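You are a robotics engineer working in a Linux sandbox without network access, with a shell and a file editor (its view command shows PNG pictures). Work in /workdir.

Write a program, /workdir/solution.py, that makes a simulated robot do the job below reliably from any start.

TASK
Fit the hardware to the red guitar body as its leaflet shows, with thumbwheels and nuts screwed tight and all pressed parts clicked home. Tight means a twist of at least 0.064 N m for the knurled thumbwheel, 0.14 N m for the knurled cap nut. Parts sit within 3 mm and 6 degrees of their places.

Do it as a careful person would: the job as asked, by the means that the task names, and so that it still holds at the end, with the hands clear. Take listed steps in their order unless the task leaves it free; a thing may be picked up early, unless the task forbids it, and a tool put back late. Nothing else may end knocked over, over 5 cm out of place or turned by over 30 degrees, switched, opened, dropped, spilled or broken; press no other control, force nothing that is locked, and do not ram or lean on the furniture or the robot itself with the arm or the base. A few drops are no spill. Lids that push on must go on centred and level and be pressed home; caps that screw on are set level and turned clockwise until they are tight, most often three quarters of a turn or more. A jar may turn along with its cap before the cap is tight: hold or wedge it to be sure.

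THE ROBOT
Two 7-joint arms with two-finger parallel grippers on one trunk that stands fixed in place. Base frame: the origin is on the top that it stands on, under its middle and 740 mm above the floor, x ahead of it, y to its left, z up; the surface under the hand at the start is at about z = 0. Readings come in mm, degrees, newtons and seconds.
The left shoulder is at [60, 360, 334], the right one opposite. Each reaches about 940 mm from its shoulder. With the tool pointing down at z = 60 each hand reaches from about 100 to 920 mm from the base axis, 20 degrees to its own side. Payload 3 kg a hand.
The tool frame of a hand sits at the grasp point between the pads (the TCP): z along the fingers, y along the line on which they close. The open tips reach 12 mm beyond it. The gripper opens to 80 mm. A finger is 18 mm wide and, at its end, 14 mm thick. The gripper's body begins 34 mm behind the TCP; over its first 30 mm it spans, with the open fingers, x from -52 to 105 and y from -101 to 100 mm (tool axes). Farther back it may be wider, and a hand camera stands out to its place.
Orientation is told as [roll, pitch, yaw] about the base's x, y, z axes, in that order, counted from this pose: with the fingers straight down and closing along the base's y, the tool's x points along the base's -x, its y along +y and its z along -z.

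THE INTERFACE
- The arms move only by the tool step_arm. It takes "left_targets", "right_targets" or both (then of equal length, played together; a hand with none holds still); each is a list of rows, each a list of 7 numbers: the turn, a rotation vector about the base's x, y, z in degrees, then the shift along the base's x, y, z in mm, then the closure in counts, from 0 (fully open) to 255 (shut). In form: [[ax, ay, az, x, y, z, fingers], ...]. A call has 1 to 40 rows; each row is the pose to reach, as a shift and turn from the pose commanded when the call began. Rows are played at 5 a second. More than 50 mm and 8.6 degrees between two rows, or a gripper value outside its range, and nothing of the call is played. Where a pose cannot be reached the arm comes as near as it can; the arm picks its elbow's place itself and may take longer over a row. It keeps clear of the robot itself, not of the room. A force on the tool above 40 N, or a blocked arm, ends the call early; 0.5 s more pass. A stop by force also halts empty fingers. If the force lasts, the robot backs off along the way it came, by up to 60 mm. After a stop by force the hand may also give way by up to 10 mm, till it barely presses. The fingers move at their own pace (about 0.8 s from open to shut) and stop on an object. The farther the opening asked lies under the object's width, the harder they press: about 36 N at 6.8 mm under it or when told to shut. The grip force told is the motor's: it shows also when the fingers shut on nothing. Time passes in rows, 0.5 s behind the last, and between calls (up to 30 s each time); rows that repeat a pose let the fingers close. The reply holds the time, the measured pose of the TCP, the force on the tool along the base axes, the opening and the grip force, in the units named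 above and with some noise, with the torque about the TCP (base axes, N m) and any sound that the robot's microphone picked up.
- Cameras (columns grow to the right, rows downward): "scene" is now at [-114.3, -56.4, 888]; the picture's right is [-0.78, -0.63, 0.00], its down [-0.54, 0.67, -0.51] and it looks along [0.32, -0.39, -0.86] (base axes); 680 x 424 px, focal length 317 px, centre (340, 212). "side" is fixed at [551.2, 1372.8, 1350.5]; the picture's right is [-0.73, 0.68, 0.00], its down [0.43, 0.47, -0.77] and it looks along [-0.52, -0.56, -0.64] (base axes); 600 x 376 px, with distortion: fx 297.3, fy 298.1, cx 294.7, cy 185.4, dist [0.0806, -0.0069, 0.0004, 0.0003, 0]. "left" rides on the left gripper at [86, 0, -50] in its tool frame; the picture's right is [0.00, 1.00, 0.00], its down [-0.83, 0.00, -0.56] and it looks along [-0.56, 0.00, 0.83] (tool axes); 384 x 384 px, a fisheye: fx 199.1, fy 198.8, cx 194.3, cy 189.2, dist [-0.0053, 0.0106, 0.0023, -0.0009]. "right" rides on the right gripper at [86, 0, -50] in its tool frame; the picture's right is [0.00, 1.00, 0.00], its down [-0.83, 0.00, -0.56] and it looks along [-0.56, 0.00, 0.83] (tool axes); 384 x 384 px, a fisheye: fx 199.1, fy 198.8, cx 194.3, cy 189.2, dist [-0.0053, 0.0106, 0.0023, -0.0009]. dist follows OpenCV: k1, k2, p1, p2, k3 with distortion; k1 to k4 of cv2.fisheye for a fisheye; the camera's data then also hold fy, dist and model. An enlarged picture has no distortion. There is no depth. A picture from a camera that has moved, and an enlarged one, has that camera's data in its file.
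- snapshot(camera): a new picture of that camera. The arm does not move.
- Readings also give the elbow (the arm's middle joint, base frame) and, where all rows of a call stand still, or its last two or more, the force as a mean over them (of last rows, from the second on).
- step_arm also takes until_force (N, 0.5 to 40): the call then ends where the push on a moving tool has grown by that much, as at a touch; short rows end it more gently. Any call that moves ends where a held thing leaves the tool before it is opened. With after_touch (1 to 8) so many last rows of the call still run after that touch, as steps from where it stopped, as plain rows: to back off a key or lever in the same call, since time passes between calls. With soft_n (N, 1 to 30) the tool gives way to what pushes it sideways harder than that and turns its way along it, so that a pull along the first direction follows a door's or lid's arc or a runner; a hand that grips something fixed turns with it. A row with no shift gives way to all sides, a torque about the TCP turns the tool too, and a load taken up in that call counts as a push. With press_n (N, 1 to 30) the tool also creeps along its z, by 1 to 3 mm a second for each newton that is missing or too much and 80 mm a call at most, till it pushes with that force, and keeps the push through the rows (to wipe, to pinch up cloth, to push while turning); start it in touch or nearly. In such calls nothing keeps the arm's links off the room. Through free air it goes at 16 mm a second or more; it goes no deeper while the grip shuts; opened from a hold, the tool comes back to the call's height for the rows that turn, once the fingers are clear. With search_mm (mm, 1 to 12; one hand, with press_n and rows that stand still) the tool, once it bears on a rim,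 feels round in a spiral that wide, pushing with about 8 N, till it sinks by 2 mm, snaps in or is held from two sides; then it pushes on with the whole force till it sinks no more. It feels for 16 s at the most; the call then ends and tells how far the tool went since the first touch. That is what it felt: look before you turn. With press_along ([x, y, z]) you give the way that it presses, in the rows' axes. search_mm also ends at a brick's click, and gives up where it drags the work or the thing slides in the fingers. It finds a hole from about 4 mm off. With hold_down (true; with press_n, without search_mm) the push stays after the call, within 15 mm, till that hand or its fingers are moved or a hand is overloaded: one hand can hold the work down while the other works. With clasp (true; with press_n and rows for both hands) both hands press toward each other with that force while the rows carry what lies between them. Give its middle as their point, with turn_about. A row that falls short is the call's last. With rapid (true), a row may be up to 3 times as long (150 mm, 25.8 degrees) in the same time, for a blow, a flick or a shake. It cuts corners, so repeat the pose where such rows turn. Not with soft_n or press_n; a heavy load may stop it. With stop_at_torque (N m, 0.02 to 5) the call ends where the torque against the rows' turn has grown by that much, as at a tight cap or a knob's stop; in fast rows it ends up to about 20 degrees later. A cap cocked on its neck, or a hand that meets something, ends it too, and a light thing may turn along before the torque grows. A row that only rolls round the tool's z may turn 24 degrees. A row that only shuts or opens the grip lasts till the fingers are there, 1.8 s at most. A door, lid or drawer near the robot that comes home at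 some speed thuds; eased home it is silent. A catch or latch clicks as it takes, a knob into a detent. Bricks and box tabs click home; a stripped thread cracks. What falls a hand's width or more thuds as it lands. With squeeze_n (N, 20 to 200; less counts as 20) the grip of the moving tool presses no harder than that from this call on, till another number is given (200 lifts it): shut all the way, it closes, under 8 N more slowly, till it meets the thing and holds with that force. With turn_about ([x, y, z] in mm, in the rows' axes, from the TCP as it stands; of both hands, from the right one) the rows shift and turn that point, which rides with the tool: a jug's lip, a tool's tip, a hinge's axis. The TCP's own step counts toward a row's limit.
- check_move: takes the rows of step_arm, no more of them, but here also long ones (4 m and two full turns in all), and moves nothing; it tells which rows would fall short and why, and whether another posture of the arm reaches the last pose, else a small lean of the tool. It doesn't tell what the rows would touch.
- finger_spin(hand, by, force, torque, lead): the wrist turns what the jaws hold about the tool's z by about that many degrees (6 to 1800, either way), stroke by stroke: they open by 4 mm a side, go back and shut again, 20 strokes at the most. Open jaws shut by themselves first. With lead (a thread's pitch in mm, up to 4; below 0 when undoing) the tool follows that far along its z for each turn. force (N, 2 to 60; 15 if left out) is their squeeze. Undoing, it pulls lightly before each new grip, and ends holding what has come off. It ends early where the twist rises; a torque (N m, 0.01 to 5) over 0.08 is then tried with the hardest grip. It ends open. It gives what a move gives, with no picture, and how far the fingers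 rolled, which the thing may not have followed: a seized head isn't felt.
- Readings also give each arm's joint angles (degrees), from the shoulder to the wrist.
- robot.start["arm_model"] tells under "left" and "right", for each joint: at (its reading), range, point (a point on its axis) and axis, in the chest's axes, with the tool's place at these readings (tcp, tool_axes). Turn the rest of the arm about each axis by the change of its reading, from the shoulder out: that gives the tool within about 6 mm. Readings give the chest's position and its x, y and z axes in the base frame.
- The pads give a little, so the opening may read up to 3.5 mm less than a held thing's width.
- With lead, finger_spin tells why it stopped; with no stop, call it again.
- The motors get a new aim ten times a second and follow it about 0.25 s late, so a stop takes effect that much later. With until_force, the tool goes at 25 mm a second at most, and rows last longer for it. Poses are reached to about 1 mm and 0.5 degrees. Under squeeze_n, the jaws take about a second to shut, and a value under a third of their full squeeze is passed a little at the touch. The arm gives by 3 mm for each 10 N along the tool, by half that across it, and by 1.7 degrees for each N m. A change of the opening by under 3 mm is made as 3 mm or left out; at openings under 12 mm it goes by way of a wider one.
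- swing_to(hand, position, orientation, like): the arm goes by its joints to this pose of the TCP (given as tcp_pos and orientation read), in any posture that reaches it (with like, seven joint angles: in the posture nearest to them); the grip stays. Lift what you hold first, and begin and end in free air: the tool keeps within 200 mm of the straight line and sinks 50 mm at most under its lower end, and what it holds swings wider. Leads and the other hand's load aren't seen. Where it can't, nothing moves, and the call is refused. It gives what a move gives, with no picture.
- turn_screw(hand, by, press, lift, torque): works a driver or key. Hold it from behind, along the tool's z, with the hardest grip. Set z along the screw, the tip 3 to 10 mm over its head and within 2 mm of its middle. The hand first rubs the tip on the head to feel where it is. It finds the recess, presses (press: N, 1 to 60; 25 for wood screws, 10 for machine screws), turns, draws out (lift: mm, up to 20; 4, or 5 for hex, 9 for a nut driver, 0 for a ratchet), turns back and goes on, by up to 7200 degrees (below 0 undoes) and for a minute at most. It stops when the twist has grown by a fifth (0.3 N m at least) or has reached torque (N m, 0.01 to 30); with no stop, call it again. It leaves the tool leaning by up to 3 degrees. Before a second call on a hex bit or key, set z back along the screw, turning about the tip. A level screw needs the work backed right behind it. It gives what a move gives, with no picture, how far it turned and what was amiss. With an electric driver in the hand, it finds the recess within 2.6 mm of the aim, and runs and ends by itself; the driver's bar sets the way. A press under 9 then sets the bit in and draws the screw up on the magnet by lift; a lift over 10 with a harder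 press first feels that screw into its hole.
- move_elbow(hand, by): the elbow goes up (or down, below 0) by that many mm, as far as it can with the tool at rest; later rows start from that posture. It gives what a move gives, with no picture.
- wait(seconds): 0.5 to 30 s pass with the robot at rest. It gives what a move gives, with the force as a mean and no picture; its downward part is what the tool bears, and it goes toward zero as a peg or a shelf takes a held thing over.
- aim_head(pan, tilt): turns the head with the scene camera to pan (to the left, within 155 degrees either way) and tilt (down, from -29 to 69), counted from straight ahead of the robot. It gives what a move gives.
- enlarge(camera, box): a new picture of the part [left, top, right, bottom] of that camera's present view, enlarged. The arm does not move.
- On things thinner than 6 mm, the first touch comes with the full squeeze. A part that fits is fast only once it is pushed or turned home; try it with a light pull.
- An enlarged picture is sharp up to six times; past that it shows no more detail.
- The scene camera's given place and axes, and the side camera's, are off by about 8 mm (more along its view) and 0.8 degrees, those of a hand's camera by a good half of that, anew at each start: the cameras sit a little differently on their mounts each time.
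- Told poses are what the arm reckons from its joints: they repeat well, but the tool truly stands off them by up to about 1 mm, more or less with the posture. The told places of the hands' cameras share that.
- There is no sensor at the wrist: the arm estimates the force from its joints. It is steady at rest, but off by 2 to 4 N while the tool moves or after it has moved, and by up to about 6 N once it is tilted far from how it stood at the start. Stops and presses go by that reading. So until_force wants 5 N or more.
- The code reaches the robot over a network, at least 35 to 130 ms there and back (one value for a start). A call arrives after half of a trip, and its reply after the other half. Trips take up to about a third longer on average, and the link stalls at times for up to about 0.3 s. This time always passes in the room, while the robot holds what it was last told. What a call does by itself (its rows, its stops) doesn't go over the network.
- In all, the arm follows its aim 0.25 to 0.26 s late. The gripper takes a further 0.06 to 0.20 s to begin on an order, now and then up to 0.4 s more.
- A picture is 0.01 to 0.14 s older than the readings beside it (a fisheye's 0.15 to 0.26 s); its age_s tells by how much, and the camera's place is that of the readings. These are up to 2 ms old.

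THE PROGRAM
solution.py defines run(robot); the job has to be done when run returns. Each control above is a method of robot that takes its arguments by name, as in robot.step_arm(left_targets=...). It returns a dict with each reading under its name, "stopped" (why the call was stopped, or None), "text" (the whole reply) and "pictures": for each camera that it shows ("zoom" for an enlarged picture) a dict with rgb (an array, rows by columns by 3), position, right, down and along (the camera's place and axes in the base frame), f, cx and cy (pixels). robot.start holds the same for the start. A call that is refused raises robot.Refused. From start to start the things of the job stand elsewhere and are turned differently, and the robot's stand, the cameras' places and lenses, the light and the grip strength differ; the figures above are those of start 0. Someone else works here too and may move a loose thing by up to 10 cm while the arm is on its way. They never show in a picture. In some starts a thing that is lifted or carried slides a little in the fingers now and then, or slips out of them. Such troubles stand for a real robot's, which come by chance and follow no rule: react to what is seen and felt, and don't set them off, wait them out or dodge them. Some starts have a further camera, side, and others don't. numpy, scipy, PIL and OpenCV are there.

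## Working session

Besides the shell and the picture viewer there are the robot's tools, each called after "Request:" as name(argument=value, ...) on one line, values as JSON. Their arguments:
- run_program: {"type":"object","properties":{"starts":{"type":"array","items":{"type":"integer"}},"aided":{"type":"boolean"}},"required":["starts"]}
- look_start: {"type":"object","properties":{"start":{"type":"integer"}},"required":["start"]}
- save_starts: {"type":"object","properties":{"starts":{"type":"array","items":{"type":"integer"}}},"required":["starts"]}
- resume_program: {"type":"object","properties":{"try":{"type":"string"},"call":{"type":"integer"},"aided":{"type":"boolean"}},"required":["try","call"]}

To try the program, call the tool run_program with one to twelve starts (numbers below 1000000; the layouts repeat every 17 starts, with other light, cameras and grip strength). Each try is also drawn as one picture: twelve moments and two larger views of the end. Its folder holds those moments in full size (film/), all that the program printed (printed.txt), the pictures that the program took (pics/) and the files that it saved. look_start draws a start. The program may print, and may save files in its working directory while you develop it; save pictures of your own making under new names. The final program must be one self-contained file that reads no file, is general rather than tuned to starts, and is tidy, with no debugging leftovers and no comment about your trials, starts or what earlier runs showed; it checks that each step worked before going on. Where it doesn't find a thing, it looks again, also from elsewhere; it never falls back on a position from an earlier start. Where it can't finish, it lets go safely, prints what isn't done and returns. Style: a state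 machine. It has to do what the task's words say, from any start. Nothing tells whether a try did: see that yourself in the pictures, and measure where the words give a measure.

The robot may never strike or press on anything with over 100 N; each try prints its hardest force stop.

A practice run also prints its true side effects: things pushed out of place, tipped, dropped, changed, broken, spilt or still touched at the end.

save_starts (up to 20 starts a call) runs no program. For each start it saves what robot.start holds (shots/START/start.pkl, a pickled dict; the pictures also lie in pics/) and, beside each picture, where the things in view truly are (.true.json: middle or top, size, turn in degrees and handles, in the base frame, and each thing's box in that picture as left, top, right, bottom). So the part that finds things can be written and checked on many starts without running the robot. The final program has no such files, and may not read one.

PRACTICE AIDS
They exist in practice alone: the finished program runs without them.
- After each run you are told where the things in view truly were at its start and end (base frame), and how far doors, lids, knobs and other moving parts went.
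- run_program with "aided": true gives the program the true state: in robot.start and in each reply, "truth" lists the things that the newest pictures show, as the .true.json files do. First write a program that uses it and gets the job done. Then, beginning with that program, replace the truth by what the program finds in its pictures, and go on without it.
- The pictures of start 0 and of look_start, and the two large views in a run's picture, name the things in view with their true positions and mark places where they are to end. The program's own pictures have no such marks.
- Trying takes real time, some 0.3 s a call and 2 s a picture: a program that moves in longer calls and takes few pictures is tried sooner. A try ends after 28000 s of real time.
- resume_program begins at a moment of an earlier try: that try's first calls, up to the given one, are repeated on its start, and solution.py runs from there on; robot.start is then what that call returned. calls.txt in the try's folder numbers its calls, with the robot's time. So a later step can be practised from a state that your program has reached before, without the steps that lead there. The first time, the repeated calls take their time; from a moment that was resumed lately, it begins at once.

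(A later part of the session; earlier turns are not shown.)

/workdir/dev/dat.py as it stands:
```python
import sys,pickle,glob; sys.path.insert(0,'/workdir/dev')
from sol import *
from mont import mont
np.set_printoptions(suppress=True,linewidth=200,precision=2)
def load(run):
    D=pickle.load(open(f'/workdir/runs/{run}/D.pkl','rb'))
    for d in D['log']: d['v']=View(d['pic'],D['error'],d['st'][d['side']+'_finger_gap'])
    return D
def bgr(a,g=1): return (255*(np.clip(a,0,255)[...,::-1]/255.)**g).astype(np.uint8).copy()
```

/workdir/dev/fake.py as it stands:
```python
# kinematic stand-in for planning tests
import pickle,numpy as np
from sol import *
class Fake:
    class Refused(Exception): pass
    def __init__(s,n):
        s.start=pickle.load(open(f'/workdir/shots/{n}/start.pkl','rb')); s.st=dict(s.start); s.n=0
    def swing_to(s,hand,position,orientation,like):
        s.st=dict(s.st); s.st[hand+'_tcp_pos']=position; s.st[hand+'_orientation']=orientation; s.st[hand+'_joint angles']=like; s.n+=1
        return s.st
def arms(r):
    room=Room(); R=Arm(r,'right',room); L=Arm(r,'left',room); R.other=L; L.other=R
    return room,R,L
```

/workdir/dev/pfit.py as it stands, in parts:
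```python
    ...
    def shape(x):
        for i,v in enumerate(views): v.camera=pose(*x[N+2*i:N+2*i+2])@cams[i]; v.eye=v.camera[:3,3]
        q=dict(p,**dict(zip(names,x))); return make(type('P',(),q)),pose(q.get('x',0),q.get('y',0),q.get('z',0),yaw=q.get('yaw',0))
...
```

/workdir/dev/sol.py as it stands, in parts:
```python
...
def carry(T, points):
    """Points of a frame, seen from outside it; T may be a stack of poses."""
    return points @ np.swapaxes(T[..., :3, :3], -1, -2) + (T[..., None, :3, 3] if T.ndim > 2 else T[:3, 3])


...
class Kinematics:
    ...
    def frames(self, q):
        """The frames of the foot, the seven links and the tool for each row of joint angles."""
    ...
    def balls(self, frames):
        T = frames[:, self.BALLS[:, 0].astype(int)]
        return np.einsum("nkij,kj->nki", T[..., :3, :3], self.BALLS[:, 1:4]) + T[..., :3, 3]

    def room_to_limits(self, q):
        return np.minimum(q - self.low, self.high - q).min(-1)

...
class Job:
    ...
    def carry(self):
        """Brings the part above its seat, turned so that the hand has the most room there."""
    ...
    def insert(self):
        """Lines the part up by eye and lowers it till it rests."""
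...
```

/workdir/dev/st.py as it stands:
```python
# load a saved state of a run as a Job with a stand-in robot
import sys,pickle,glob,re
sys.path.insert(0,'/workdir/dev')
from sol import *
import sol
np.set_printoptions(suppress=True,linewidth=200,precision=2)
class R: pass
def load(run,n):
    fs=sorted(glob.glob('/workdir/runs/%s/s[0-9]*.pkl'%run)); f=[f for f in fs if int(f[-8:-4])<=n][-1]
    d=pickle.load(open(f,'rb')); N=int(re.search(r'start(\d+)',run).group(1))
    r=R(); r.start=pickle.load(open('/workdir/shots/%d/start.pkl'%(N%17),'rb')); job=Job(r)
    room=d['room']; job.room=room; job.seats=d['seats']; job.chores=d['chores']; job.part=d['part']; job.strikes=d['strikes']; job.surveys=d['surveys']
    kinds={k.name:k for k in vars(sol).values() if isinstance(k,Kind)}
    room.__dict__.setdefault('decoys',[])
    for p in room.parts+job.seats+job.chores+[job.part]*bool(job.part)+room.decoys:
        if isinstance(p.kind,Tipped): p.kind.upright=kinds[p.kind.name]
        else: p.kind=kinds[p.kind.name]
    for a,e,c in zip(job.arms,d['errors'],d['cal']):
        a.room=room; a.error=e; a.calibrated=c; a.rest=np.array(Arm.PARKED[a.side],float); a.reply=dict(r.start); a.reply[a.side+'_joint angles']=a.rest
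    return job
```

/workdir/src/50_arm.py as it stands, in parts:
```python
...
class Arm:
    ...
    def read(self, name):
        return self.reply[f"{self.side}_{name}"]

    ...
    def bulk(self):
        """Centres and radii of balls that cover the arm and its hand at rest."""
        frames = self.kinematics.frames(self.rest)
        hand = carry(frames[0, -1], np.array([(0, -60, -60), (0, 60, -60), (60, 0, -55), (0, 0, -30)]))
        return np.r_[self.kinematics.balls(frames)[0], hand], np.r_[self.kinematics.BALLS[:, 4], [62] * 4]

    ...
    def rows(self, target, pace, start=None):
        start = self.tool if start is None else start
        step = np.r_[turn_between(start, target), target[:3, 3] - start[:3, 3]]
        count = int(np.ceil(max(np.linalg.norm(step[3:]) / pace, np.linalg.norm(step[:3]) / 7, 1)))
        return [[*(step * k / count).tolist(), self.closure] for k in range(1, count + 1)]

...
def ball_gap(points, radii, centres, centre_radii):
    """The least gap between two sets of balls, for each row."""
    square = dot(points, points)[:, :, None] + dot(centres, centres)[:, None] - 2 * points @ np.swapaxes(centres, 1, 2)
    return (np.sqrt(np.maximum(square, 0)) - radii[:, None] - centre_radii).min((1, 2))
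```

```bash
cd /workdir; cat dev/t20.py; cat dev/t16.py | head -60
```

```text
# the chores of whole layouts
import sys,time; sys.path.insert(0,"/workdir/dev")
from dat import *
from fake import *
from drawp import top
import sol
cv2.setNumThreads(1); np.set_printoptions(precision=0,suppress=True)
def load_job(n):
    raw=pickle.load(open('dev/rooms/%d.raw'%n,'rb')); r=Fake(n); job=Job(r); room=job.room; K={k.name:k for k in vars(sol).values() if isinstance(k,Kind)}
    room.guitar=raw['G']; room.clutter=raw['clutter']; room.parts=[Part(K[k],T,s) for k,T,s in raw['parts']]
    for A in job.arms: A.rest=np.array(A.PARKED[A.side],float); A.swing(A.rest)
    R=job.right; R.swing(R.plan(room.guitar@pose(30,-60,100)@FINGERS_DOWN)[0])
    for p in room.parts: p.pose[2,3]=p.kind.rest
    return job
def describe(p,g):
    nm=p.kind.name.split()[-1]; xy='(%d,%d)'%tuple(p.pose[:2,3])
    if not np.isfinite(g.cost): return 'NONE %s %s'%(nm,xy)
    return '%s%s %s%s c%d t%d'%(nm,xy,g.arm.side[0],('-drag%d' if g.drag else '-push%d')%np.linalg.norm(g.push) if g.push is not None else '',g.cost,180-lean(g.tool))
if __name__=='__main__':
  for n in map(int,sys.argv[1:]):
    job=load_job(n); room=job.room; t0=time.time(); out=[]; k=0
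    chores=[part for kind in job.wanted for part in room.loose if part.kind is kind and job.will_be_awkward(part)]
    for p in chores:
        g=Approach(job.arms,room,p,job.random).to_move(); d=describe(p,g); out.append(d)
        if g.cost>450 or g.push is not None: cv2.imwrite('pics/hard_%02d_%d.png'%(n,k),top(room,p,g if np.isfinite(g.cost) else None,label='%d %s'%(n,d))); k+=1
        room.parts.remove(p)
    print(n,'%.0fs'%(time.time()-t0),'; '.join(out),flush=True)
# the planner over whole layouts, in the leaflet's order
import sys,time; sys.path.insert(0,"/workdir/dev")
from dat import *
from fake import *
from drawp import top
import sol
cv2.setNumThreads(1); np.set_printoptions(precision=0)
def load_room(n):
    raw=pickle.load(open('dev/rooms/%d.raw'%n,'rb')); r=Fake(n); room,R,L=arms(r); K={k.name:k for k in vars(sol).values() if isinstance(k,Kind)}
    room.guitar=raw['G']; room.clutter=raw['clutter']; room.parts=[Part(K[k],T,s) for k,T,s in raw['parts']]
    for A in(R,L): A.rest=np.array(A.PARKED[A.side],float); A.swing(A.rest)
    R.swing(R.plan(room.guitar@pose(30,-60,100)@FINGERS_DOWN)[0])
    for p in room.parts: p.pose[2,3]=p.kind.rest
    return room,R,L
def describe(room,p,g):
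    nm=p.kind.name.split()[-1]; xy='(%d,%d)'%tuple(p.pose[:2,3])
    if g is None: return 'NONE %s %s'%(nm,xy)
    b='' if g.push is not None else ' b%.1f'%max(bite(g.grip,inverse(g.grip.frame@pose(yaw=t))@g.tool) for t in([0] if p.kind.symmetry else [heading(g.tool@FINGERS_DOWN)]))
    b+=' g%d'%g.gap if g.grip is None or g.gap>g.grip.width+12 else ''
    return '%s%s %s%s c%d t%d cl%.1f%s'%(nm,xy,g.arm.side[0],'' if g.square else ('-drag%d' if g.drag else '-push%d')%np.linalg.norm(g.push) if g.push is not None else '-relay',g.cost,180-lean(g.tool),Relief(room,p.pose[:3,3],p).clearance((p.pose@g.tool)[None],g.gap,p)[0],b)
if __name__=='__main__':
  for n in map(int,sys.argv[1:]):
    room,R,L=load_room(n); rng=np.random.default_rng(0); t0=time.time(); out=[]; k=0
    for seat in leaflet():
        for it in range(4):
            opts=[(Approach((R,L),room,p,rng).choose(),p) for p in room.parts if p.kind is seat.kind and not p.fitted]
            if not opts: out.append('missing '+seat.kind.name); p=None; break
            g,p=min(opts,key=lambda o:o[0].cost if o[0] else 1e9); d=describe(room,p,g)
            if g is None or g.cost>560 or g.push is not None: cv2.imwrite('pics/hard_%02d_%d.png'%(n,k),top(room,p,g,label='%d %s'%(n,d))); k+=1
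            if g is None or not g.square or g.cost>300: out.append(d)
            if g is None or g.push is None: break
            p.pose=p.pose@pose(*g.push*(1-3*(not g.drag)/np.linalg.norm(g.push)))
        if p: p.pose=room.guitar@seat.pose; p.fitted=True
    print(n,'%.0fs'%(time.time()-t0),'; '.join(out),flush=True)
```

```bash
cd /workdir; awk '$1>=322 && $1<=378' runs/037_start210/tap.txt | grep -v "wait\|swing_to\|enlarge" | cut -c1-200 | sed 's/ q\[[^]]*\]//' | head -40; cat dev/drawp.py
```

```text
323 452s step_arm right=3x[-0.0, 0.0, -0.1, -0.3, -0.0, -64.7, 255.0] -> [518.3, -293.0, 131.8] F[2.0, -0.6, -2.8] gap18.5 
325 454s step_arm right=1x[-0.0, 0.0, -0.1, 0.6, -0.2, -0.1, 255.0] -> [519.2, -293.8, 131.7] F[1.8, -0.4, -3.2] gap18.5 
327 456s step_arm right=1x[-0.0, 0.0, 0.4, -0.4, 0.3, 0.3, 255.0] -> [518.4, -293.2, 131.6] F[1.9, -1.7, -3.0] gap18.5 
329 458s step_arm right=1x[-0.0, 0.0, -0.1, 0.5, -0.2, 0.4, 255.0] -> [519.2, -293.9, 132.2] F[1.3, -1.3, -1.8] gap18.5 
330 459s step_arm right=4x[-0.0, 0.0, -0.1, -0.4, 0.5, -30.2, 255.0] until_force=10 -> [519.0, -293.3, 102.9] F[2.7, -1.8, 1.1] gap18.5 
332 462s step_arm right=4x[0.0, 0.0, 0.0, 11.8, 11.5, 0.0, 255.0] until_force=12 -> [530.8, -281.4, 101.9] F[2.0, -0.7, -3.1] gap18.5 
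333 463s step_arm right=1x[0.0, 0.0, 0.0, -1.4, -1.4, -0.0, 255.0] -> [529.7, -283.2, 101.8] F[1.1, -0.4, -2.2] gap18.5 
334 465s step_arm right=7x[0.0, 0.0, 0.0, 0.0, 0.0, 94.5, 255.0] -> [528.9, -283.3, 196.7] F[0.7, 0.1, -1.4] gap18.5 
343 483s step_arm right=3x[-0.3, -0.0, 0.3, 0.3, -0.1, -65.8, 255.0] -> [514.2, -297.4, 130.0] F[-0.6, 0.1, -0.8] gap18.5 
345 485s step_arm right=1x[0.2, -0.3, -0.3, -0.4, 0.4, -0.1, 255.0] -> [513.0, -297.1, 129.7] F[-0.6, 0.5, -1.1] gap18.5 
347 487s step_arm right=1x[0.1, 0.4, -0.3, 0.7, -0.1, 0.2, 255.0] -> [514.2, -296.4, 130.2] F[-0.9, -1.1, -2.4] gap18.5 
349 489s step_arm right=1x[-0.1, -0.0, 0.3, -0.3, -0.6, -0.1, 255.0] -> [513.7, -297.4, 129.9] F[1.5, -1.9, -1.0] gap18.5 
350 490s step_arm right=3x[0.3, -0.3, -0.2, 0.1, 0.3, -29.9, 255.0] until_force=10 -> [514.3, -297.0, 100.7] F[0.4, -0.9, -0.6] gap18.5 
352 493s step_arm right=4x[0.0, 0.0, 0.0, 12.8, 10.9, -0.0, 255.0] until_force=12 -> [526.1, -286.3, 100.0] F[0.2, -1.3, -0.7] gap18.5 
353 494s step_arm right=1x[0.0, 0.0, 0.0, -1.5, -1.3, 0.0, 255.0] -> [525.7, -287.3, 99.6] F[-0.1, 0.2, -0.1] gap18.5 
354 496s step_arm right=7x[0.0, 0.0, 0.0, 0.0, 0.0, 96.1, 255.0] -> [525.1, -287.4, 196.5] F[-0.6, 0.4, -3.2] gap18.5 
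363 514s step_arm right=3x[-0.0, -0.1, 0.2, 0.2, 0.3, -62.1, 255.0] -> [499.7, -264.8, 136.0] F[1.0, 0.3, -1.3] gap18.5 
365 517s step_arm right=3x[0.2, -0.1, -0.2, -0.1, -0.3, -29.8, 255.0] until_force=10 -> [499.7, -265.1, 107.4] F[0.7, 1.0, 3.9] gap18.5 
367 519s step_arm right=4x[0.0, 0.0, 0.0, 14.9, 7.7, -0.0, 255.0] until_force=12 -> [513.7, -257.3, 106.2] F[-0.9, -0.6, -1.5] gap18.5 
368 520s step_arm right=1x[0.0, 0.0, 0.0, -1.8, -0.9, 0.0, 255.0] -> [513.1, -258.2, 105.9] F[-0.6, -0.2, -1.8] gap18.5 
369 522s step_arm right=7x[0.0, 0.0, 0.0, 0.0, 0.0, 92.0, 255.0] -> [512.3, -257.5, 198.0] F[-0.4, 1.0, -2.0] gap18.5 
378 542s step_arm right=3x[0.0, -0.1, 0.1, -0.1, 0.5, -61.8, 255.0] -> [499.9, -240.5, 132.4] F[1.6, -0.4, -2.8] gap18.5 
# top view of a part's surroundings with the hand
import sys; sys.path.insert(0,'/workdir/dev')
from sol import *
def top(room,part,g=None,half=170,s=1.2,label='',load=()):
    c=part.pose[:2,3]; n=int(2*half*s); im=np.full((n,n,3),255,np.uint8)
    def px(P): P=np.atleast_2d(P); return np.round(np.c_[(c[1]-P[:,1])*s+n/2,(c[0]-P[:,0])*s+n/2]).astype(np.int32)
    g0=np.stack(np.meshgrid(c[0]-(np.arange(n)-n/2)/s,c[1]-(np.arange(n)-n/2)/s,indexing='ij'),-1)
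    for z,col in((160,(235,235,235)),(60,(200,200,200)),(20,(170,170,170))): im[room.distance(np.dstack([g0,np.full((n,n),z)]))<0]=col
    im[room.from_feet(g0)<0]=(255,220,200)
    for S in room.solids(part): cv2.polylines(im,[px(S)],True,(0,0,200) if S[:,2].max()>45 else (0,130,0),1,cv2.LINE_AA)
    cv2.fillPoly(im,[px(carry(part.pose,at_height(part.kind.body.outline(2)[0],0)))],(0,200,255))
    if g is not None:
        for sh in ([0] if g.push is None else [0,1]):
            T=part.pose@(pose(*sh*g.push) if sh else np.eye(4))@g.tool
            B=hand_boxes(g.gap)
            if len(load): cv2.polylines(im,[cv2.convexHull(px(carry(T,load)))],True,(0,100,200),1,cv2.LINE_AA)
            for k,(lo,hi) in enumerate(B):
                if k in(0,3,5,6,7): cv2.polylines(im,[cv2.convexHull(px(carry(T,box_skin(np.r_[lo[:2],max(lo[2],hi[2]-10)],hi,300))))],True,(200,0,0) if not sh else (200,0,200),1,cv2.LINE_AA)
    cv2.putText(im,label,(3,14),0,0.42,(0,0,0),1,cv2.LINE_AA); return im
```

```bash
cd /workdir; f() { awk -v a=$2 -v b=$3 '($1>=a && $1<=b) || (/REFUSED/ && last>=a && last<=b) {print} /^[0-9]/{last=$1}' runs/037_start$1/tap.txt | grep -v " wait " | cut -c1-${4:-260}; echo; }; f 220 250 293 ; f 210 1270 1283; grep -h "shut to 0.0" -B8 runs/037_start2{09,11,17}/log.txt | cut -c1-170
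```

```text
251 enlarge camera=left box=[106, 83, 293, 270] 
252 355s swing_to like=[50.2, 63.9, 22.8, 51.8, 3.3, 59.9, 103.0] -> [391.6, -385.7, 147.9] F[0.8, 0.4, 3.3] gap80.1 q[51, 64, 20, 52, 6, 60, 102] 
254 enlarge camera=left box=[45, 29, 308, 292] 
255 360s swing_to like=[54.5, 67.5, 32.0, 49.5, -19.6, 66.4, 4.5] -> [305.9, -400.2, 123.4] F[1.1, -0.5, 0.9] gap80.1 q[55, 67, 30, 50, -17, 66, 4] 
   REFUSED swing_to like=[57.8, 71.6, 43.4, 47.2, -44.9, 73.0, -93.0]: it found no way there; nothing moved
256 362s swing_to like=[56.6, 69.2, 36.5, 48.6, -31.1, 69.4, -44.7] -> [273.1, -405.8, 117.0] F[-0.8, 0.1, -0.3] gap80.1 q[57, 69, 36, 49, -30, 69, -45] 
   REFUSED swing_to like=[57.8, 71.6, 43.4, 47.2, -44.9, 73.0, -93.0]: it found no way there; nothing moved
257 363s swing_to like=[57.3, 70.2, 39.5, 48.1, -37.6, 70.9, -69.0] -> [259.0, -408.6, 115.6] F[0.7, -2.2, 2.3] gap80.1 q[58, 69, 37, 49, -35, 70, -70] 
   REFUSED swing_to like=[57.8, 71.6, 43.4, 47.2, -44.9, 73.0, -93.0]: it found no way there; nothing moved
   REFUSED swing_to like=[57.9, 70.3, 40.1, 48.1, -39.9, 71.4, -81.4]: it found no way there; nothing moved
258 364s swing_to like=[40.4, 60.4, 48.2, 17.5, -34.0, 63.3, -78.5] -> [604.7, -310.7, 527.1] F[3.7, 0.4, -1.2] gap80.1 q[37, 51, 33, 33, -17, 56, -79] 
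   REFUSED swing_to like=[57.8, 71.6, 43.4, 47.2, -44.9, 73.0, -93.0]: it found no way there; nothing moved
259 365s swing_to like=[47.6, 61.4, 38.4, 40.2, -30.9, 64.5, -85.8] -> [442.4, -405.0, 304.7] F[0.2, -0.3, 0.0] gap80.1 q[47, 61, 39, 41, -32, 64, -86] 
   REFUSED swing_to like=[57.8, 71.6, 43.4, 47.2, -44.9, 73.0, -93.0]: it found no way there; nothing moved
260 366s swing_to like=[52.4, 66.4, 41.3, 44.1, -38.4, 68.6, -89.4] -> [346.4, -419.2, 205.5] F[1.3, -0.1, 0.4] gap80.1 q[54, 65, 37, 44, -34, 68, -90] 
   REFUSED swing_to like=[57.8, 71.6, 43.4, 47.2, -44.9, 73.0, -93.0]: it found no way there; nothing moved
262 368s step_arm left=1x[0, 0, 0, 0, 0, 0, 0] -> [346.5, -419.2, 205.4] F[1.5, 0.1, 0.2] gap80.1 q[54, 66, 37, 44, -34, 68, -90] 
263 370s swing_to like=[28.6, 32.7, 30.8, 69.8, -29.3, 68.2, -74.8] -> [573.7, -199.0, 408.0] F[2.2, -2.1, -1.7] gap80.1 q[28, 33, 32, 70, -30, 68, -75] 
264 372s swing_to like=[3.3, -0.0, 24.8, 95.7, -24.6, 68.5, -59.4] -> [634.5, 131.4, 534.3] F[0.5, -2.1, -2.1] gap80.1 q[8, 0, 20, 96, -24, 68, -60] 
265 374s swing_to like=[-29.4, -20.0, 12.4, 120.3, -12.3, 71.7, -29.7] -> [510.1, 529.1, 480.7] F[-2.1, -1.1, 0.0] gap80.1 q[-28, -20, 11, 120, -13, 72, -29] 
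266 376s swing_to like=[-62.0, -40.0, 0.0, 145.0, 0.0, 75.0, 0.0] -> [219.7, 659.3, 402.1] F[0.4, -0.5, -0.9] gap80.1 q[-60, -40, -1, 145, 0, 75, 1] 
268 378s step_arm right=1x[0, 0, 0, 0, 0, 0, 0] -> [336.4, -360.0, 823.8] F[0.0, 2.6, 1.9] gap80.1 q[0, -45, 0, 95, 0, 90, 0] 
269 379s swing_to like=[-5.2, -45.3, 0.2, 128.1, -1.9, 89.1, -4.4] -> [378.6, -393.9, 552.9] F[0.2, 1.4, 1.9] gap80.1 q[-5, -45, 0, 128, -2, 89, -4] 
270 381s swing_to like=[-10.1, -45.6, 0.3, 161.1, -3.8, 88.1, -9.0] -> [266.3, -409.6, 298.4] F[0.8, 0.8, 4.3] gap80.1 q[-10, -46, 0, 161, -4, 88, -9] 
272 enlarge camera=right box=[111, 80, 273, 242] 
273 383s swing_to like=[-28.0, -34.1, -6.4, 154.2, -16.5, 80.8, -27.0] -> [262.7, -555.6, 298.2] F[1.0, -0.1, 2.6] gap80.1 q[-28, -34, -6, 154, -16, 81, -27] 
275 enlarge camera=right box=[139, 80, 304, 245] 
276 390s swing_to like=[-14.2, -39.5, -3.2, 124.6, -8.2, 85.4, -13.6] -> [394.7, -496.7, 556.4] F[1.5, 0.9, -0.5] gap80.1 q[-14, -39, -3, 124, -8, 86, -13] 
277 391s swing_to like=[0.0, -45.0, 0.0, 95.0, 0.0, 90.0, 0.0] -> [336.4, -359.5, 824.3] F[0.7, 2.9, 0.1] gap80.1 q[0, -45, 0, 95, 0, 90, 0] 
279 394s swing_to like=[-20.2, -17.2, 43.2, 105.2, -14.3, 58.1, -32.9] -> [588.5, 125.1, 594.4] F[1.4, 0.0, -2.0] gap80.1 q[-21, -17, 44, 105, -14, 58, -33] 
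280 396s swing_to like=[18.7, 24.9, 39.0, 78.7, -18.7, 63.3, -60.9] -> [542.8, -190.7, 448.9] F[1.9, -0.1, -0.9] gap80.1 q[19, 25, 39, 78, -19, 64, -61] 
281 399s swing_to like=[57.6, 67.1, 34.8, 52.2, -23.2, 68.5, -89.0] -> [237.2, -404.9, 117.5] F[-2.8, -0.1, 0.8] gap80.1 q[58, 67, 34, 52, -23, 68, -89] 
283 401s step_arm left=1x[0, 0, 0, 0, 0, 0, 0] -> [237.0, -404.9, 117.7] F[-2.8, 0.0, 0.9] gap80.1 q[58, 67, 34, 52, -23, 68, -89] 
285 enlarge camera=left box=[146, 135, 250, 239] 
286 403s step_arm left=2x[-0.1, -0.0, -0.3, -17.5, -2.3, -56.6, 0.0] -> [219.1, -407.1, 60.1] F[-1.0, -1.6, 0.5] gap80.1 q[60, 72, 33, 52, -24, 64, -89] 
288 enlarge camera=left box=[128, 149, 270, 291] 
289 405s step_arm left=1x[0.1, 0.2, 0.2, -1.6, -0.6, -4.4, 0.0] -> [217.5, -407.6, 56.2] F[-0.2, 0.1, 0.4] gap80.1 q[60, 72, 33, 51, -24, 64, -89] 
291 408s step_arm left=4x[0.0, -0.3, -0.1, -9.2, -1.6, -30.1, 0.0] until_force=10 -> [207.8, -409.6, 25.6] F[-0.9, -1.6, 2.0] gap80.1 q[59, 78, 38, 48, -31, 64, -86] 
293 411s step_arm left=1x[0, 0, 0, 0, 0, 0, 255] -> [208.5, -409.4, 26.3] F[-1.3, -1.2, 1.5] gap77.4 q[59, 78, 38, 48, -31, 64, -86] 

1270 enlarge camera=left box=[144, 144, 248, 248] 
1271 1924s step_arm left=2x[0.1, 0.1, 0.4, -14.8, -2.5, -55.9, 8.0] -> [170.1, -237.4, 61.3] F[0.9, 0.5, 0.7] gap79.9 q[63, 35, 16, 114, -14, 33, -78] 
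1273 enlarge camera=left box=[126, 153, 270, 297] 
1274 1926s step_arm left=1x[0.2, 0.1, 0.0, -2.4, -1.2, -5.1, 8.0] -> [167.8, -237.4, 55.0] F[0.4, 0.5, 0.1] gap79.9 q[63, 36, 16, 113, -14, 33, -79] 
1276 1928s step_arm left=1x[-0.1, -0.3, 0.0, 0.0, -0.2, -0.4, 8.0] -> [168.2, -238.2, 55.1] F[-0.5, 0.6, -0.1] gap79.9 q[63, 36, 16, 113, -14, 32, -78] 
1278 1930s step_arm left=1x[-0.0, 0.0, -0.4, 0.1, 0.7, -0.0, 8.0] -> [168.7, -237.3, 54.8] F[-0.6, 0.2, 0.2] gap79.9 q[63, 36, 16, 114, -14, 32, -78] 
1280 1932s step_arm left=1x[-0.0, 0.0, 0.1, -0.3, -0.4, 0.3, 8.0] -> [168.4, -237.2, 54.6] F[-0.7, 0.4, 0.0] gap79.9 q[63, 36, 16, 113, -14, 32, -78] 
1281 1933s step_arm left=4x[-0.0, 0.0, 0.1, -8.4, -2.3, -29.7, 8.0] until_force=10 -> [164.4, -238.7, 43.1] F[0.0, 0.3, 0.7] gap79.9 q[64, 38, 16, 113, -15, 31, -78] 
1283 1935s step_arm left=1x[0, 0, 0, 0, 0, 0, 0] -> [164.4, -238.7, 43.1] F[0.0, 0.4, 0.8] gap79.9 q[64, 38, 16, 113, -15, 31, -78] 

  [464 714s cpu97] SIGHT knob [ 256.  -476.9    0. ]
   stock: found [ 255.8 -477.4    0. ] 0
  [469 721s cpu97] CHOOSE 
  [469 721s cpu97] PLAN knob [ 255.8 -477.4    0. ]
  [469 721s cpu99] LOCATE knob at [ 256. -477.    0.] right c140 relay tilt32 q[  -5.  -11.  -44.  165.   12.   51. -157.]
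      #474 look_closer d [ 0.18 -0.32 -0.   -0.   -0.   -0.  ] 0.54
      #477 look_closer d [-0.06  0.1  -0.19 -0.    0.   -0.  ] -0.03
  [477 734s cpu99] PICK 
PICK (knob): the fingers shut to 0.0 mm
--
  [567 784s cpu73] SEEK thumbwheel [ 419.7 -426.3   54.9]
   stock: found [ 420.9 -421.4   54.9] 0
  [574 791s cpu74] CHOOSE 
  [574 791s cpu74] PLAN thumbwheel [ 420.9 -421.4   54.9]
  [574 791s cpu74] LOCATE thumbwheel at [ 421. -421.   55.] right c16 relay tilt0 q[ -4.  -3.  -6. 162.  -1.  20. -59.]
      #579 look_closer d [-0.02  0.16 -0.   -0.   -0.   -0.  ] 0.43
      #582 look_closer d [ 0.84 -0.21 -0.   -0.    0.    0.  ] 0.37
  [582 798s cpu74] PICK 
PICK (thumbwheel): the fingers shut to 0.0 mm
--
  [968 1600s cpu170] SIGHT output jack [ 622.  -781.4    7. ]
   stock: found [ 622.5 -781.7    7. ] -0
  [974 1627s cpu171] CHOOSE 
  [974 1627s cpu171] PLAN output jack [ 622.5 -781.7    7. ]
  [974 1627s cpu171] LOCATE output jack at [ 623. -782.    7.] right c82 relay tilt0 q[-65.  49.  36.  88. -33.  54.  31.]
      #980 look_closer d [ 0.07 -0.52 -0.    0.   -0.   -0.  ] 0.47
      #983 look_closer d [-0.09 -0.21 -0.13 -0.   -0.   -0.  ] 0.01
  [983 1637s cpu171] PICK 
PICK (output jack): the fingers shut to 0.0 mm
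```

```bash
cd /workdir; cat > dev/t39.py <<'E'
import sys; sys.path.insert(0,'/workdir/dev')
from st import *
job=load('037_start220',300)
acc={'left':[], 'right':[]}; ref={'left':[], 'right':[]}
for f in sorted(glob.glob('/workdir/runs/03[57]_*/tap.txt')):
    L=open(f).read().split('\n'); lastq=None; rows=[]
    for l in L:
        m=re.search(r'swing_to like=(\[.*?\])',l)
        if m:
            q=np.array(eval(m.group(1)))
            if 'REFUSED' in l: rows.append((q,None,l.split(':')[1][:30],f[-11:-8]))
            else:
                p=np.array(eval(re.search(r'-> (\[.*?\])',l).group(1))); side=min(job.arms,key=lambda a:np.linalg.norm(a.kinematics.frames(q)[0,-1,:3,3]-p)).side
                rows.append((q,side,np.array(eval(re.search(r' q(\[.*?\])',l).group(1))),f[-11:-8]))
    side='left'
    for k,(q,s,x,run) in enumerate(rows):
        if s: acc[s].append(x); side=s
        else:
            s=next((r[1] for r in rows[k:] if r[1]),side); ref[s].append((q,x,run))
def terms(a,q):
    fr=a.kinematics.frames(q); b=a.kinematics.balls(fr); link,rad=a.kinematics.BALLS[:,[0,4]].T
    hand=carry(fr[:,-1],a.skin); o,orad=a.other.bulk(); z=np.zeros(hand.shape[1])
    return np.c_[ball_gap(hand,z,o[None],orad),ball_gap(b[:,link>5],rad[link>5],o[None],orad),ball_gap(b[:,(link>1)&(link<6)],rad[(link>1)&(link<6)],o[None],orad),
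       ball_gap(hand,z,b[:,link<3],rad[link<3]),ball_gap(b[:,link>5],rad[link>5],b[:,link<3],rad[link<3]),ball_gap(b[:,link==5],rad[link==5],b[:,link<3],rad[link<3]),a.kinematics.room_to_limits(q),fr[:,-1,:3,3]]
for a in job.arms:
    A=np.unique(np.array(acc[a.side]),axis=0); t=terms(a,A)
    print(a.side,len(A),'accepted lowest: hand-other wrist-other arm-other hand-self wrist-self l5-self limit'); print(np.sort(t[:,:7],0)[[0,2,5,10,20]].round())
    seen=[]
    for q,x,run in ref[a.side]:
        if any(np.abs(q-s).max()<6 for s in seen): continue
        seen.append(q); print(run,q.round(),terms(a,q[None])[0].round(),x)
E
python3 dev/t39.py | cut -c1-200
```

```text
right 5483 accepted lowest: hand-other wrist-other arm-other hand-self wrist-self l5-self limit
[[23. 30. 29.  4.  9. 21.  1.]
 [24. 37. 33. 13. 13. 24.  2.]
 [30. 53. 35. 18. 29. 34.  2.]
 [33. 60. 37. 22. 39. 40.  2.]
 [37. 80. 43. 26. 50. 45.  3.]]
t53 [-137.  -93.  -14.  163.  -29.   78.   50.] [ 439.  415.  298.  110.  153.   89.    6. -163. -398.  473.]  it found no way there; nothin
t53 [-32. -62.   5.  62.  -2.  72. -15.] [ 434.  430.  304.  488.  444.  224.   37.  -44. -240. 1085.]  it found no way there; nothin
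t53 [-28. -66.  13.  59.  -5.  72.  -0.] [ 385.  387.  290.  492.  446.  224.   33.  -96. -146. 1066.]  it found no way there; nothin
t54 [ -4.  13. -63. 164.  40. 100. -18.] [ 670.  752.  431.   14.   92.   88.   10.  204. -417.  170.]  it found no way there; nothin
t58 [  -8.  -19.  -14.  164.    7.   79. -140.] [ 651.  649.  413.   80.  148.   88.   10.  244. -395.  185.]  it found no way there; nothin
t58 [-35. -17. -16. 162.  -8.  50.   1.] [ 765.  732.  417.  154.  158.   93.   12.  257. -597.  170.]  it found no way there; nothin
204 [  -4.    7.  -53.  139. -103.  -13.    8.] [ 834.  785.  431.  228.  221.  142.   20.  423. -711.  213.]  it found no way there; nothin
204 [-11.  15. -47. 134. -42.  12.  58.] [ 980.  885.  433.  348.  269.  151.   40.  381. -845.  202.]  it found no way there; nothin
204 [  48.   -0.  -52.  158. -114.  -16.  -75.] [ 487.  530.  408.  172.  118.   50.   16.  386. -252.  143.]  it found no way there; nothin
204 [  61.   -6.  -32.  139. -102.   -1.  -82.] [318. 351. 393. 306. 250. 141.  32. 467. -23. 299.]  it found no way there; nothin
204 [  3.  -2.  18. 156.  52.  -3. -24.] [ 536.  505.  371.  271.  184.  106.   18.  516. -269.  190.]  it found no way there; nothin
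204 [ -20.    5.   -4.  140. -117.  -13.  -94.] [ 657.  653.  438.  262.  222.  139.   20.  519. -433.  190.]  it found no way there; nothin
204 [   6.    3.  -54.  156. -113.  -11.  -94.] [ 712.  695.  430.  192.  126.   57.   18.  365. -541.  125.]  it found no way there; nothin
205 [-38.  -8. -52. 152. -58.  -8. -41.] [ 872.  820.  434.  214.  171.  104.   22.  170. -847.  260.]  it found no way there; nothin
205 [  74.    6.  -66.  154. -112.  -12.   16.] [ 498.  485.  362.  121.  122.   58.   20.  394. -208.  128.]  it found no way there; nothin
205 [  37.    4.  -45.  148. -106.  -10.   19.] [ 587.  567.  404.  190.  186.  107.   23.  494. -309.  165.]  it found no way there; nothin
205 [ -11.   17.  -35.  125. -120.  -15. -106.] [ 835.  794.  433.  317.  268.  166.   18.  504. -667.  186.]  it found no way there; nothin
205 [  19.   11.  -59.  149. -158.  -27.   11.] [ 740.  690.  431.   86.  107.  121.    6.  288. -506.  120.]  it found no way there; nothin
206 [ 12.  -1. -35. 158. -57.   2.  17.] [ 660.  652.  430.  230.  159.  101.   16.  481. -460.  155.]  it found no way there; nothin
206 [  7. -63.   7.  54. 102.  58.  33.] [ 599.  624.  430.  527.  448.  224.   36. -410. -233. 1079.]  it found no way there; nothin
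206 [ -4.  -2. -12. 125. -19.  -7. -41.] [ 738.  690.  425.  421.  333.  166.   26.  704. -503.  491.]  it found no way there; nothin
206 [  87.   74. -106.  168.   42.  112.   94.] [ 590.  615.  212.   19.   55.   77.    6.  178. -409.  194.]  it found no way there; nothin
206 [  89.   59. -103.  162.   36.   96.   77.] [ 617.  621.  221.   21.   94.   92.   12.  218. -432.  181.]  it found no way there; nothin
206 [  4.  14.  38. 140. 103. -10. -74.] [ 411.  373.  360.  277.  231.  140.   23.  474. -122.  136.]  it found no way there; nothin
206 [ -16.   13.   46.  142.  160.  -30. -103.] [ 464.  449.  394.  135.  152.  135.    3.  339. -236.  126.]  it found no way there; nothin
206 [ -9.  -5.  13. 138.  57.   2. -83.] [ 651.  591.  388.  348.  278.  143.   35.  638. -392.  339.]  it found no way there; nothin
206 [-14.  -0.  24. 140.  82.  -6. -61.] [ 643.  567.  386.  328.  259.  140.   27.  602. -374.  269.]  it found no way there; nothin
206 [  10.   15.   33.  138.  106.  -10. -106.] [ 403.  366.  353.  275.  238.  143.   23.  473. -115.  131.]  it found no way there; nothin
206 [  36.   17.   23.  133.   54.    3. -155.] [263. 245. 177. 352. 293. 153.  36. 403. 115. 171.]  it found no way there; nothin
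206 [   6.   16.   37.  137.  103.   -9. -134.] [ 414.  367.  359.  270.  243.  145.   24.  481. -103.  136.]  it found no way there; nothin
206 [ 41.  10.  11. 128.  64.   1. -16.] [305. 290. 250. 405. 319. 162.  34. 500.  85. 266.]  it found no way there; nothin
206 [ 14.  15.  31. 139. 101. -11. -51.] [ 400.  348.  345.  284.  239.  141.   22.  465. -104.  135.]  it found no way there; nothin
206 [  23.   24.   31.  116.   82.   -2. -139.] [325. 278. 278. 397. 337. 181.  31. 526. 114. 219.]  it found no way there; nothin
206 [ 14.  13.  29. 125.  57.  11.  12.] [352. 367. 329. 392. 324. 168.  44. 554.  49. 260.]  it found no way there; nothin
207 [  21.    7.  -26.  143. -116.  -13.  -54.] [ 546.  565.  404.  253.  215.  134.   20.  496. -285.  160.]  it found no way there; nothin
207 [ -10.    6.  -38.  150. -110.  -13.  -77.] [ 762.  721.  433.  230.  174.  100.   20.  396. -569.  134.]  it found no way there; nothin
207 [-64.  10.  82. 154. 157. -27. -51.] [ 509.  517.  431.   27.   66.  111.    6.  302. -315.  127.]  it found no way there; nothin
207 [   8.    4.   38.  154.   98.  -21. -107.] [ 416.  367.  338.  207.  167.  110.   12.  421. -196.  159.]  it found no way there; nothin
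207 [ -10.   -9.   25.  168.   42.   -9. -161.] [ 599.  529.  366.  199.  111.   77.    6.  466. -345.  183.]  it found no way there; nothin
207 [  -2.   -2.   33.  161.   70.  -15. -134.] [ 551.  460.  360.  184.  137.   94.   13.  468. -274.  178.]  it found no way there; nothin
207 [  18.  -11.  -54.  160. -124.  -27.  -29.] [ 647.  630.  431.   92.   93.   46.    6.  380. -385.  205.]  it found no way there; nothin
207 [  42.   10.  -71.  149. -159.  -29.  -47.] [ 636.  654.  424.  119.   95.  121.    4.  310. -463.  134.]  it found no way there; nothin
208 [  13.   14.  -45.  143. -159.  -28.  -49.] [ 673.  690.  430.  168.  149.  133.    5.  329. -490.  119.]  it found no way there; nothin
208 [   8.    6.  -44.  136. -128.  -16.  -41.] [ 753.  706.  430.  251.  211.  147.   18.  492. -546.  201.]  it found no way there; nothin
208 [  20.    6.  -28.  152. -104.  -12.  -72.] [ 540.  568.  411.  224.  185.  100.   21.  448. -299.  132.]  it found no way there; nothin
208 [ -80.  -10.   45.  161. -106.  -10.  -88.] [ 649.  627.  407.  152.   88.   53.   13.  393. -476.  150.]  it found no way there; nothin
208 [ -34.    6.   60.  148.  110.  -11. -144.] [ 526.  479.  390.  172.  160.  122.   22.  471. -279.  152.]  it found no way there; nothin
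208 [ -68.   -4.   66.  155. -104.   -7.    7.] [ 558.  518.  380.  119.  112.   60.   19.  444. -271.  154.]  it found no way there; nothin
208 [-103.  -11.   86.  159. -151.  -24.   45.] [ 610.  582.  373.   12.   38.   82.    9.  279. -386.  116.]  it found no way there; nothin
208 [  7.  -3.  26. 145. 108. -26. -89.] [ 487.  430.  360.  248.  202.  129.    7.  500. -274.  258.]  it found no way there; nothin
208 [   4.    5.  -54.  143. -116.  -18.  -50.] [ 797.  738.  430.  216.  181.  126.   16.  425. -607.  185.]  it found no way there; nothin
208 [ 48. -13. -87. 151. -29. -26. -42.] [ 784.  748.  448.  228.  157.  117.    7.  535. -636.  323.]  it found no way there; nothin
208 [ 45. -13. -80. 155.  93. -26. -21.] [ 795.  736.  446.  121.  120.  109.    7.  295. -690.  180.]  it found no way there; nothin
208 [  17.   -1.  -67.  148. -104.   -9.   84.] [ 766.  725.  431.  210.  161.   84.   24.  425. -614.  192.]  it found no way there; nothin
208 [  -3.   12.  -45.  141. -111.   -7.    6.] [ 809.  759.  431.  219.  213.  138.   26.  429. -646.  145.]  it found no way there; nothin
208 [ 25.   1. -86. 150. -96. -22. -13.] [ 783.  750.  433.  143.  143.   67.   11.  394. -641.  207.]  it found no way there; nothin
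208 [  56.  -11.  -78.  160.  154.  -24. -107.] [ 639.  642.  456.   39.   29.   95.    9.  242. -467.  120.]  it found no way there; nothin
209 [ 17.   1.   6. 152.   2.   2. -41.] [ 458.  495.  368.  293.  221.  114.   22.  520. -165.  188.]  it found no way there; nothin
209 [ 44.  16. -27. 133. -97. -15. -63.] [412. 459. 335. 319. 266. 153.  18. 515. -97. 161.]  it found no way there; nothin
209 [  48.   14.  -34.  141. -108.   -8.  -86.] [ 423.  464.  337.  296.  227.  138.   25.  472. -162.  123.]  it found no way there; nothin
209 [  65.    7.  -32.  144. -105.  -10.   43.] [339. 347. 327. 242. 219. 132.  22. 376. -29. 162.]  it found no way there; nothin
209 [  77.   12.  -57.  149. -156.  -26.   87.] [ 487.  469.  313.   84.  112.  122.    7.  303. -235.  116.]  it found no way there; nothin
209 [  23.   10.  -49.  140. -126.  -17.   46.] [ 681.  665.  433.  188.  188.  139.   16.  479. -458.  154.]  it found no way there; nothin
209 [  56.   10.  -94.  142. -116.   -2.  -19.] [ 803.  695.  423.  183.  163.  122.   31.  477. -600.  203.]  it found no way there; nothin
209 [  25.   10.  -62.  147. -140.  -22.  -33.] [ 714.  685.  433.  162.  130.  125.   12.  371. -503.  131.]  it found no way there; nothin
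209 [  36.    4.  -61.  156. -113.  -18.   11.] [ 637.  618.  435.  109.  117.   53.   15.  408. -381.  137.]  it found no way there; nothin
209 [  72.   13.  -52.  133. -102.   -9.   14.] [448. 430. 314. 265. 252. 153.  24. 528. -87. 208.]  it found no way there; nothin
210 [  7.  -4. -56. 158. 134. -18.  83.] [ 779.  720.  430.   88.   65.  102.   15.  170. -634.  136.]  it found no way there; nothin
210 [ -40.   12.   50.  146.  159.  -27. -107.] [ 552.  569.  439.  124.  128.  127.    5.  343. -340.  118.]  it found no way there; nothin
210 [ -30.   18.   85.  121.  111.  -12. -147.] [307. 303. 319. 303. 268. 173.  22. 502.  51. 332.]  it found no way there; nothin
210 [  46.   15.   33.  129.   75.  -27. -118.] [148. 139.  82. 348. 281. 161.   6. 338. 173. 267.]  it found no way there; nothin
210 [  37.   12.  -59.  146. -160.  -30.    5.] [ 670.  644.  415.  112.  123.  129.    3.  339. -439.  134.]  it found no way there; nothin
210 [  83.    6. -104.  138.  145.   -3.   23.] [ 747.  699.  406.  212.  153.  143.   19.  476. -598.  231.]  it found no way there; nothin
210 [  49.   11.  -72.  153. -156.  -26.  -15.] [ 629.  625.  407.  100.   77.  112.    7.  302. -428.  120.]  it found no way there; nothin
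210 [  34.    6.  -36.  142. -109.   -9.   13.] [ 585.  549.  391.  223.  218.  136.   24.  521. -270.  175.]  it found no way there; nothin
211 [  -5.  -19.   -4.  160.   -1.   76. -155.] [ 612.  605.  397.  136.  179.   96.   14.  284. -394.  196.]  it found no way there; nothin
211 [   8.    5.  -44.  153. -113.  -12.  -51.] [ 716.  672.  430.  177.  153.   84.   21.  414. -489.  130.]  it found no way there; nothin
211 [  24.   13.  -25.  142. -108.  -10.  -51.] [ 538.  562.  392.  253.  230.  135.   22.  496. -267.  123.]  it found no way there; nothin
211 [-64.   3.  61. 148. 141. -27. -62.] [ 658.  618.  423.   97.  125.  123.    6.  369. -478.  161.]  it found no way there; nothin
211 [ -43.    9.   81.  144.   67.   14. -110.] [387. 403. 372. 228. 193. 132.  30. 472. -47. 204.]  it found no way there; nothin
211 [ 44. -77.  -8. 142. -11.  83. -58.] [ 418.  442.  418.  198.  270.  135.   22.  262. -272.  584.]  it found no way there; nothin
211 [  15.   20.  -75.  141. -114.   -8.  -30.] [ 869.  784.  430.  197.  179.  125.   25.  341. -730.  156.]  it found no way there; nothin
215 [ 32.  -7.  39. 152. 114. -13. -22.] [274. 237. 210. 162. 160. 115.  20. 306. -33. 208.]  it found no way there; nothin
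215 [ 39.  -4.  14. 155.  57.   4.   7.] [315. 341. 267. 251. 192. 108.  19. 382. -35. 187.]  it found no way there; nothin
215 [ 26. -41.  62.  67. -19.  82. -21.] [ 237.  344.  382.  471.  441.  223.   58. -179.   62.  869.]  it found no way there; nothin
215 [ 28. -42.  47.  58. -43.  90. -11.] [ 379.  469.  424.  469.  448.  224.   52.  -69. -110. 1019.]  it found no way there; nothin
215 [-11.  10.  32. 143. 108. -10.  61.] [ 549.  510.  392.  255.  214.  133.   23.  505. -300.  143.]  it found no way there; nothin
216 [ -18.    5.   25.  152.   47.    8. -116.] [ 643.  591.  406.  245.  195.  114.   22.  517. -345.  134.]  it found no way there; nothin
216 [-10.   0.  48. 157. 126. -18.  -4.] [ 471.  409.  356.  102.  109.  103.   16.  364. -267.  137.]  it found no way there; nothin
217 [-30.  13. -27. 128. -52.  26.  32.] [ 997.  905.  445.  378.  324.  162.   46.  372. -872.  220.]  it found no way there; nothin
217 [-87.  11.  79. 153. 157. -27. -77.] [ 614.  621.  472.   35.   72.  113.    6.  303. -425.  127.]  it found no way there; nothin
217 [ -60.   -2.   64.  147.  120.   -0. -111.] [ 632.  590.  386.  215.  153.  126.   27.  504. -408.  185.]  it found no way there; nothin
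217 [-19.  -4.  24. 155.  54.   4. -77.] [ 622.  576.  381.  245.  178.  107.   19.  522. -378.  195.]  it found no way there; nothin
217 [ 33.   4. -35. 148. -97. -12.   3.] [ 567.  541.  398.  210.  207.  117.   21.  500. -252.  180.]  it found no way there; nothin
220 [ -26.  -18.   -8.  160.    2.   78. -139.] [ 708.  691.  404.  111.  175.   96.   14.  248. -467.  191.]  it found no way there; nothin
left 491 accepted lowest: hand-other wrist-other arm-other hand-self wrist-self l5-self limit
[[ 28.  31.  98. 103.  83.  68.   2.]
 [ 39.  34. 104. 123.  96.  82.   6.]
 [ 41.  52. 111. 129. 109.  87.   9.]
 [ 52.  70. 115. 146. 135.  94.  10.]
 [ 68.  76. 119. 180. 167. 106.  12.]]
t55 [ 60.  38.  19.  90. -32.  44. -83.] [  85.   60.  103.  465.  408.  211.   61.  268. -351.  195.]  it found no way there; nothin
t55 [ 59.  37.  19.  91. -30.  44. -90.] [  88.   66.  109.  464.  407.  210.   62.  270. -349.  199.]  it found no way there; nothin
t56 [  60.   44.   19.   85.  -14.   55. -116.] [  78.   68.  108.  472.  417.  215.   55.  248. -328.  140.]  it found no way there; nothin
t56 [  59.   44.   20.   84.  -15.   56. -109.] [  80.   71.  111.  469.  418.  215.   55.  251. -330.  141.]  it found no way there; nothin
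204 [  62.   52.   19.   72.  -10.   63. -127.] [  65.   66.  105.  493.  434.  221.   47.  235. -351.  117.]  it found no way there; nothin
206 [  65.   42.   12.   91.   -1.   24. -197.] [  35.   65.  105.  526.  407.  210.   12.  257. -386.  158.]  it found no way there; nothin
215 [-43.  74.  94. 166. -82.  84.   3.] [290. 259. 327. 107.  66.  81.   8. 169. 100. 123.]  it found no way there; nothin
215 [-42.  71.  93. 164. -75.  78.  -4.] [281. 253. 331. 107.  80.  87.  10. 161.  91. 125.]  it found no way there; nothin
215 [-44.  61.  97. 167. -76.  72.   1.] [290. 258. 330. 109.  64.  80.   7. 168. 100. 123.]  it found no way there; nothin
215 [-64.  67. 102. 166. -75.  94.  11.] [364. 324. 424.  88.  73.  83.   8. 271. 200. 144.]  it found no way there; nothin
215 [-58.  67.  97. 163. -78.  85.   5.] [350. 311. 408. 121.  86.  90.  11. 267. 149. 133.]  it found no way there; nothin
215 [-46.  53.  99. 168. -72.  64.  -1.] [290. 259. 333. 110.  62.  79.   6. 168. 100. 122.]  it found no way there; nothin
215 [-44.  54. 100. 163. -71.  70.  -6.] [282. 245. 328. 116.  87.  90.  11. 199.  89. 135.]  it found no way there; nothin
215 [-48.  46. 102. 168. -69.  58.  -3.] [290. 258. 336. 112.  61.  78.   6. 169. 100. 123.]  it found no way there; nothin
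215 [-52.  37. 107. 169. -62.  50.  -7.] [291. 259. 341. 116.  58.  75.   5. 168. 101. 122.]  it found no way there; nothin
215 [-38.  50.  98. 165. -70.  62.   3.] [264. 235. 300. 123.  74.  84.   9. 148.  81. 122.]  it found no way there; nothin
215 [  61.    4.   -7.  151. -159.  -23.  -85.] [273. 311. 225. 107. 148. 117.   5. 172. 107. 122.]  it found no way there; nothin
220 [ 58.  72.  43.  47. -45.  73. -93.] [  74.   66.  105.  494.  450.  223.   27.  247. -413.  116.]  it found no way there; nothin
220 [ 58.  70.  40.  48. -40.  71. -81.] [  80.   73.  113.  496.  450.  223.   29.  253. -411.  116.]  it found no way there; nothin
220 [ 56.  75.  51.  45. -55.  75. -97.] [  83.   70.  109.  495.  451.  222.   24.  257. -415.  116.]  it found no way there; nothin
```

```bash
cd /workdir; cat > dev/tp.sh <<'E'
#!/bin/bash
# tap lines of a run between two calls
awk -v a=$2 -v b=$3 '($1+0>=a && $1+0<=b) || ((/REFUSED/||/^==/) && last>=a && last<b) {print} /^[0-9]/{last=$1}' /workdir/runs/$1/tap.txt | grep -v " wait \| enlarge " | sed 's/like=\[[^]]*\]//; s/step_arm //' | cut -c1-${4:-200}
E
chmod +x dev/tp.sh; dev/sl.sh 037_start208 | cut -c1-900 | grep -n "guard\|battery\|panel" | cut -c1-1200
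```

```text
8:  rel 524/784s knob [464 -388 0] right c319 relay tilt9 ;  ok 560/832s tailpiece  (-0.0 mm, 0.95).;  ok 605/885s thumbwheel  (+0.3 mm, 0.82).;  ok 716/1157s thumbwheel  (+0.0 mm, 0.88).;  ok 825/1416s bridge  (+0.1 mm, 0.81).;  ok 871/1470s cap nut  (-0.0 mm, 0.63).;  ok 1029/1851s cap nut  (-0.2 mm, 0.64).;1171/2215s battery [311 6 0] right c62 square tilt0 <<CARRY (battery): it cannot be fitted as it lies in the fingers>> RECOVER@1189 SET_DOWN@1189
9:  ok 1200/2254s battery  (+0.5 mm, 0.74).;  ok 1236/2292s black pickup  (-1.9 mm, 0.84).;  ok 1281/2345s gold pickup  (-0.7 mm, 1.02).;1328/2398s pickguard [447 -115 14] right c56 square tilt0 REL:h2.8 PRESS@1374 <<The pickguard is not home yet (+2.7 mm, 1.09).>> PRESS@1394 <<The pickguard is not home yet (+2.7 mm, 1.10).>> PRESS@1415 <<The pickguard is not home yet (+2.5 mm, 1.08).>>
11:1533/2653s <<The pickguard has not been found.>> SURVEY@1533
12:1607/2766s <<The pickguard has not been found.>> SURVEY@1607
13:1689/2883s <<The pickguard has not been found.>> <<SKIPPING pickguard []>>
14:  ok 1689/2883s pickup ring  (+0.2 mm, 1.27).;  ok 1747/2961s pickup ring  (+0.2 mm, 1.27).;  ok 1805/3031s toggle switch  (+0.1 mm, 0.59).;  ok 1854/3090s output jack  (+0.2 mm, 0.67).;1901/3143s control panel [192 -823 0] right c46 square tilt0 <<INSERT (control panel): it sticks 6.5 mm above its seat>> RECOVER@1943 <<INSERT (control panel): it has turned by 22 degrees in the fingers>> RECOVER@1956 <<CARRY (control panel): it cannot be fitted as it lies in the fingers>> RECOVER@1957 SET_DOWN@1957
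15:  ok 1968/3238s control panel  (-0.1 mm, 0.80).;  ok 2014/3293s switch cap  (-0.6 mm, 0.73).;  ok 2063/3348s knob  (+0.3 mm, 0.86).;  ok 2114/3409s knob  (+0.2 mm, 0.90).;  ok 2166/3471s knob  (+0.7 mm, 0.86).;  ok 2216/3533s knob  (+0.7 mm, 0.71).;2260/3585s FINISH@2260 <<All the hardware is fitted.>>
```

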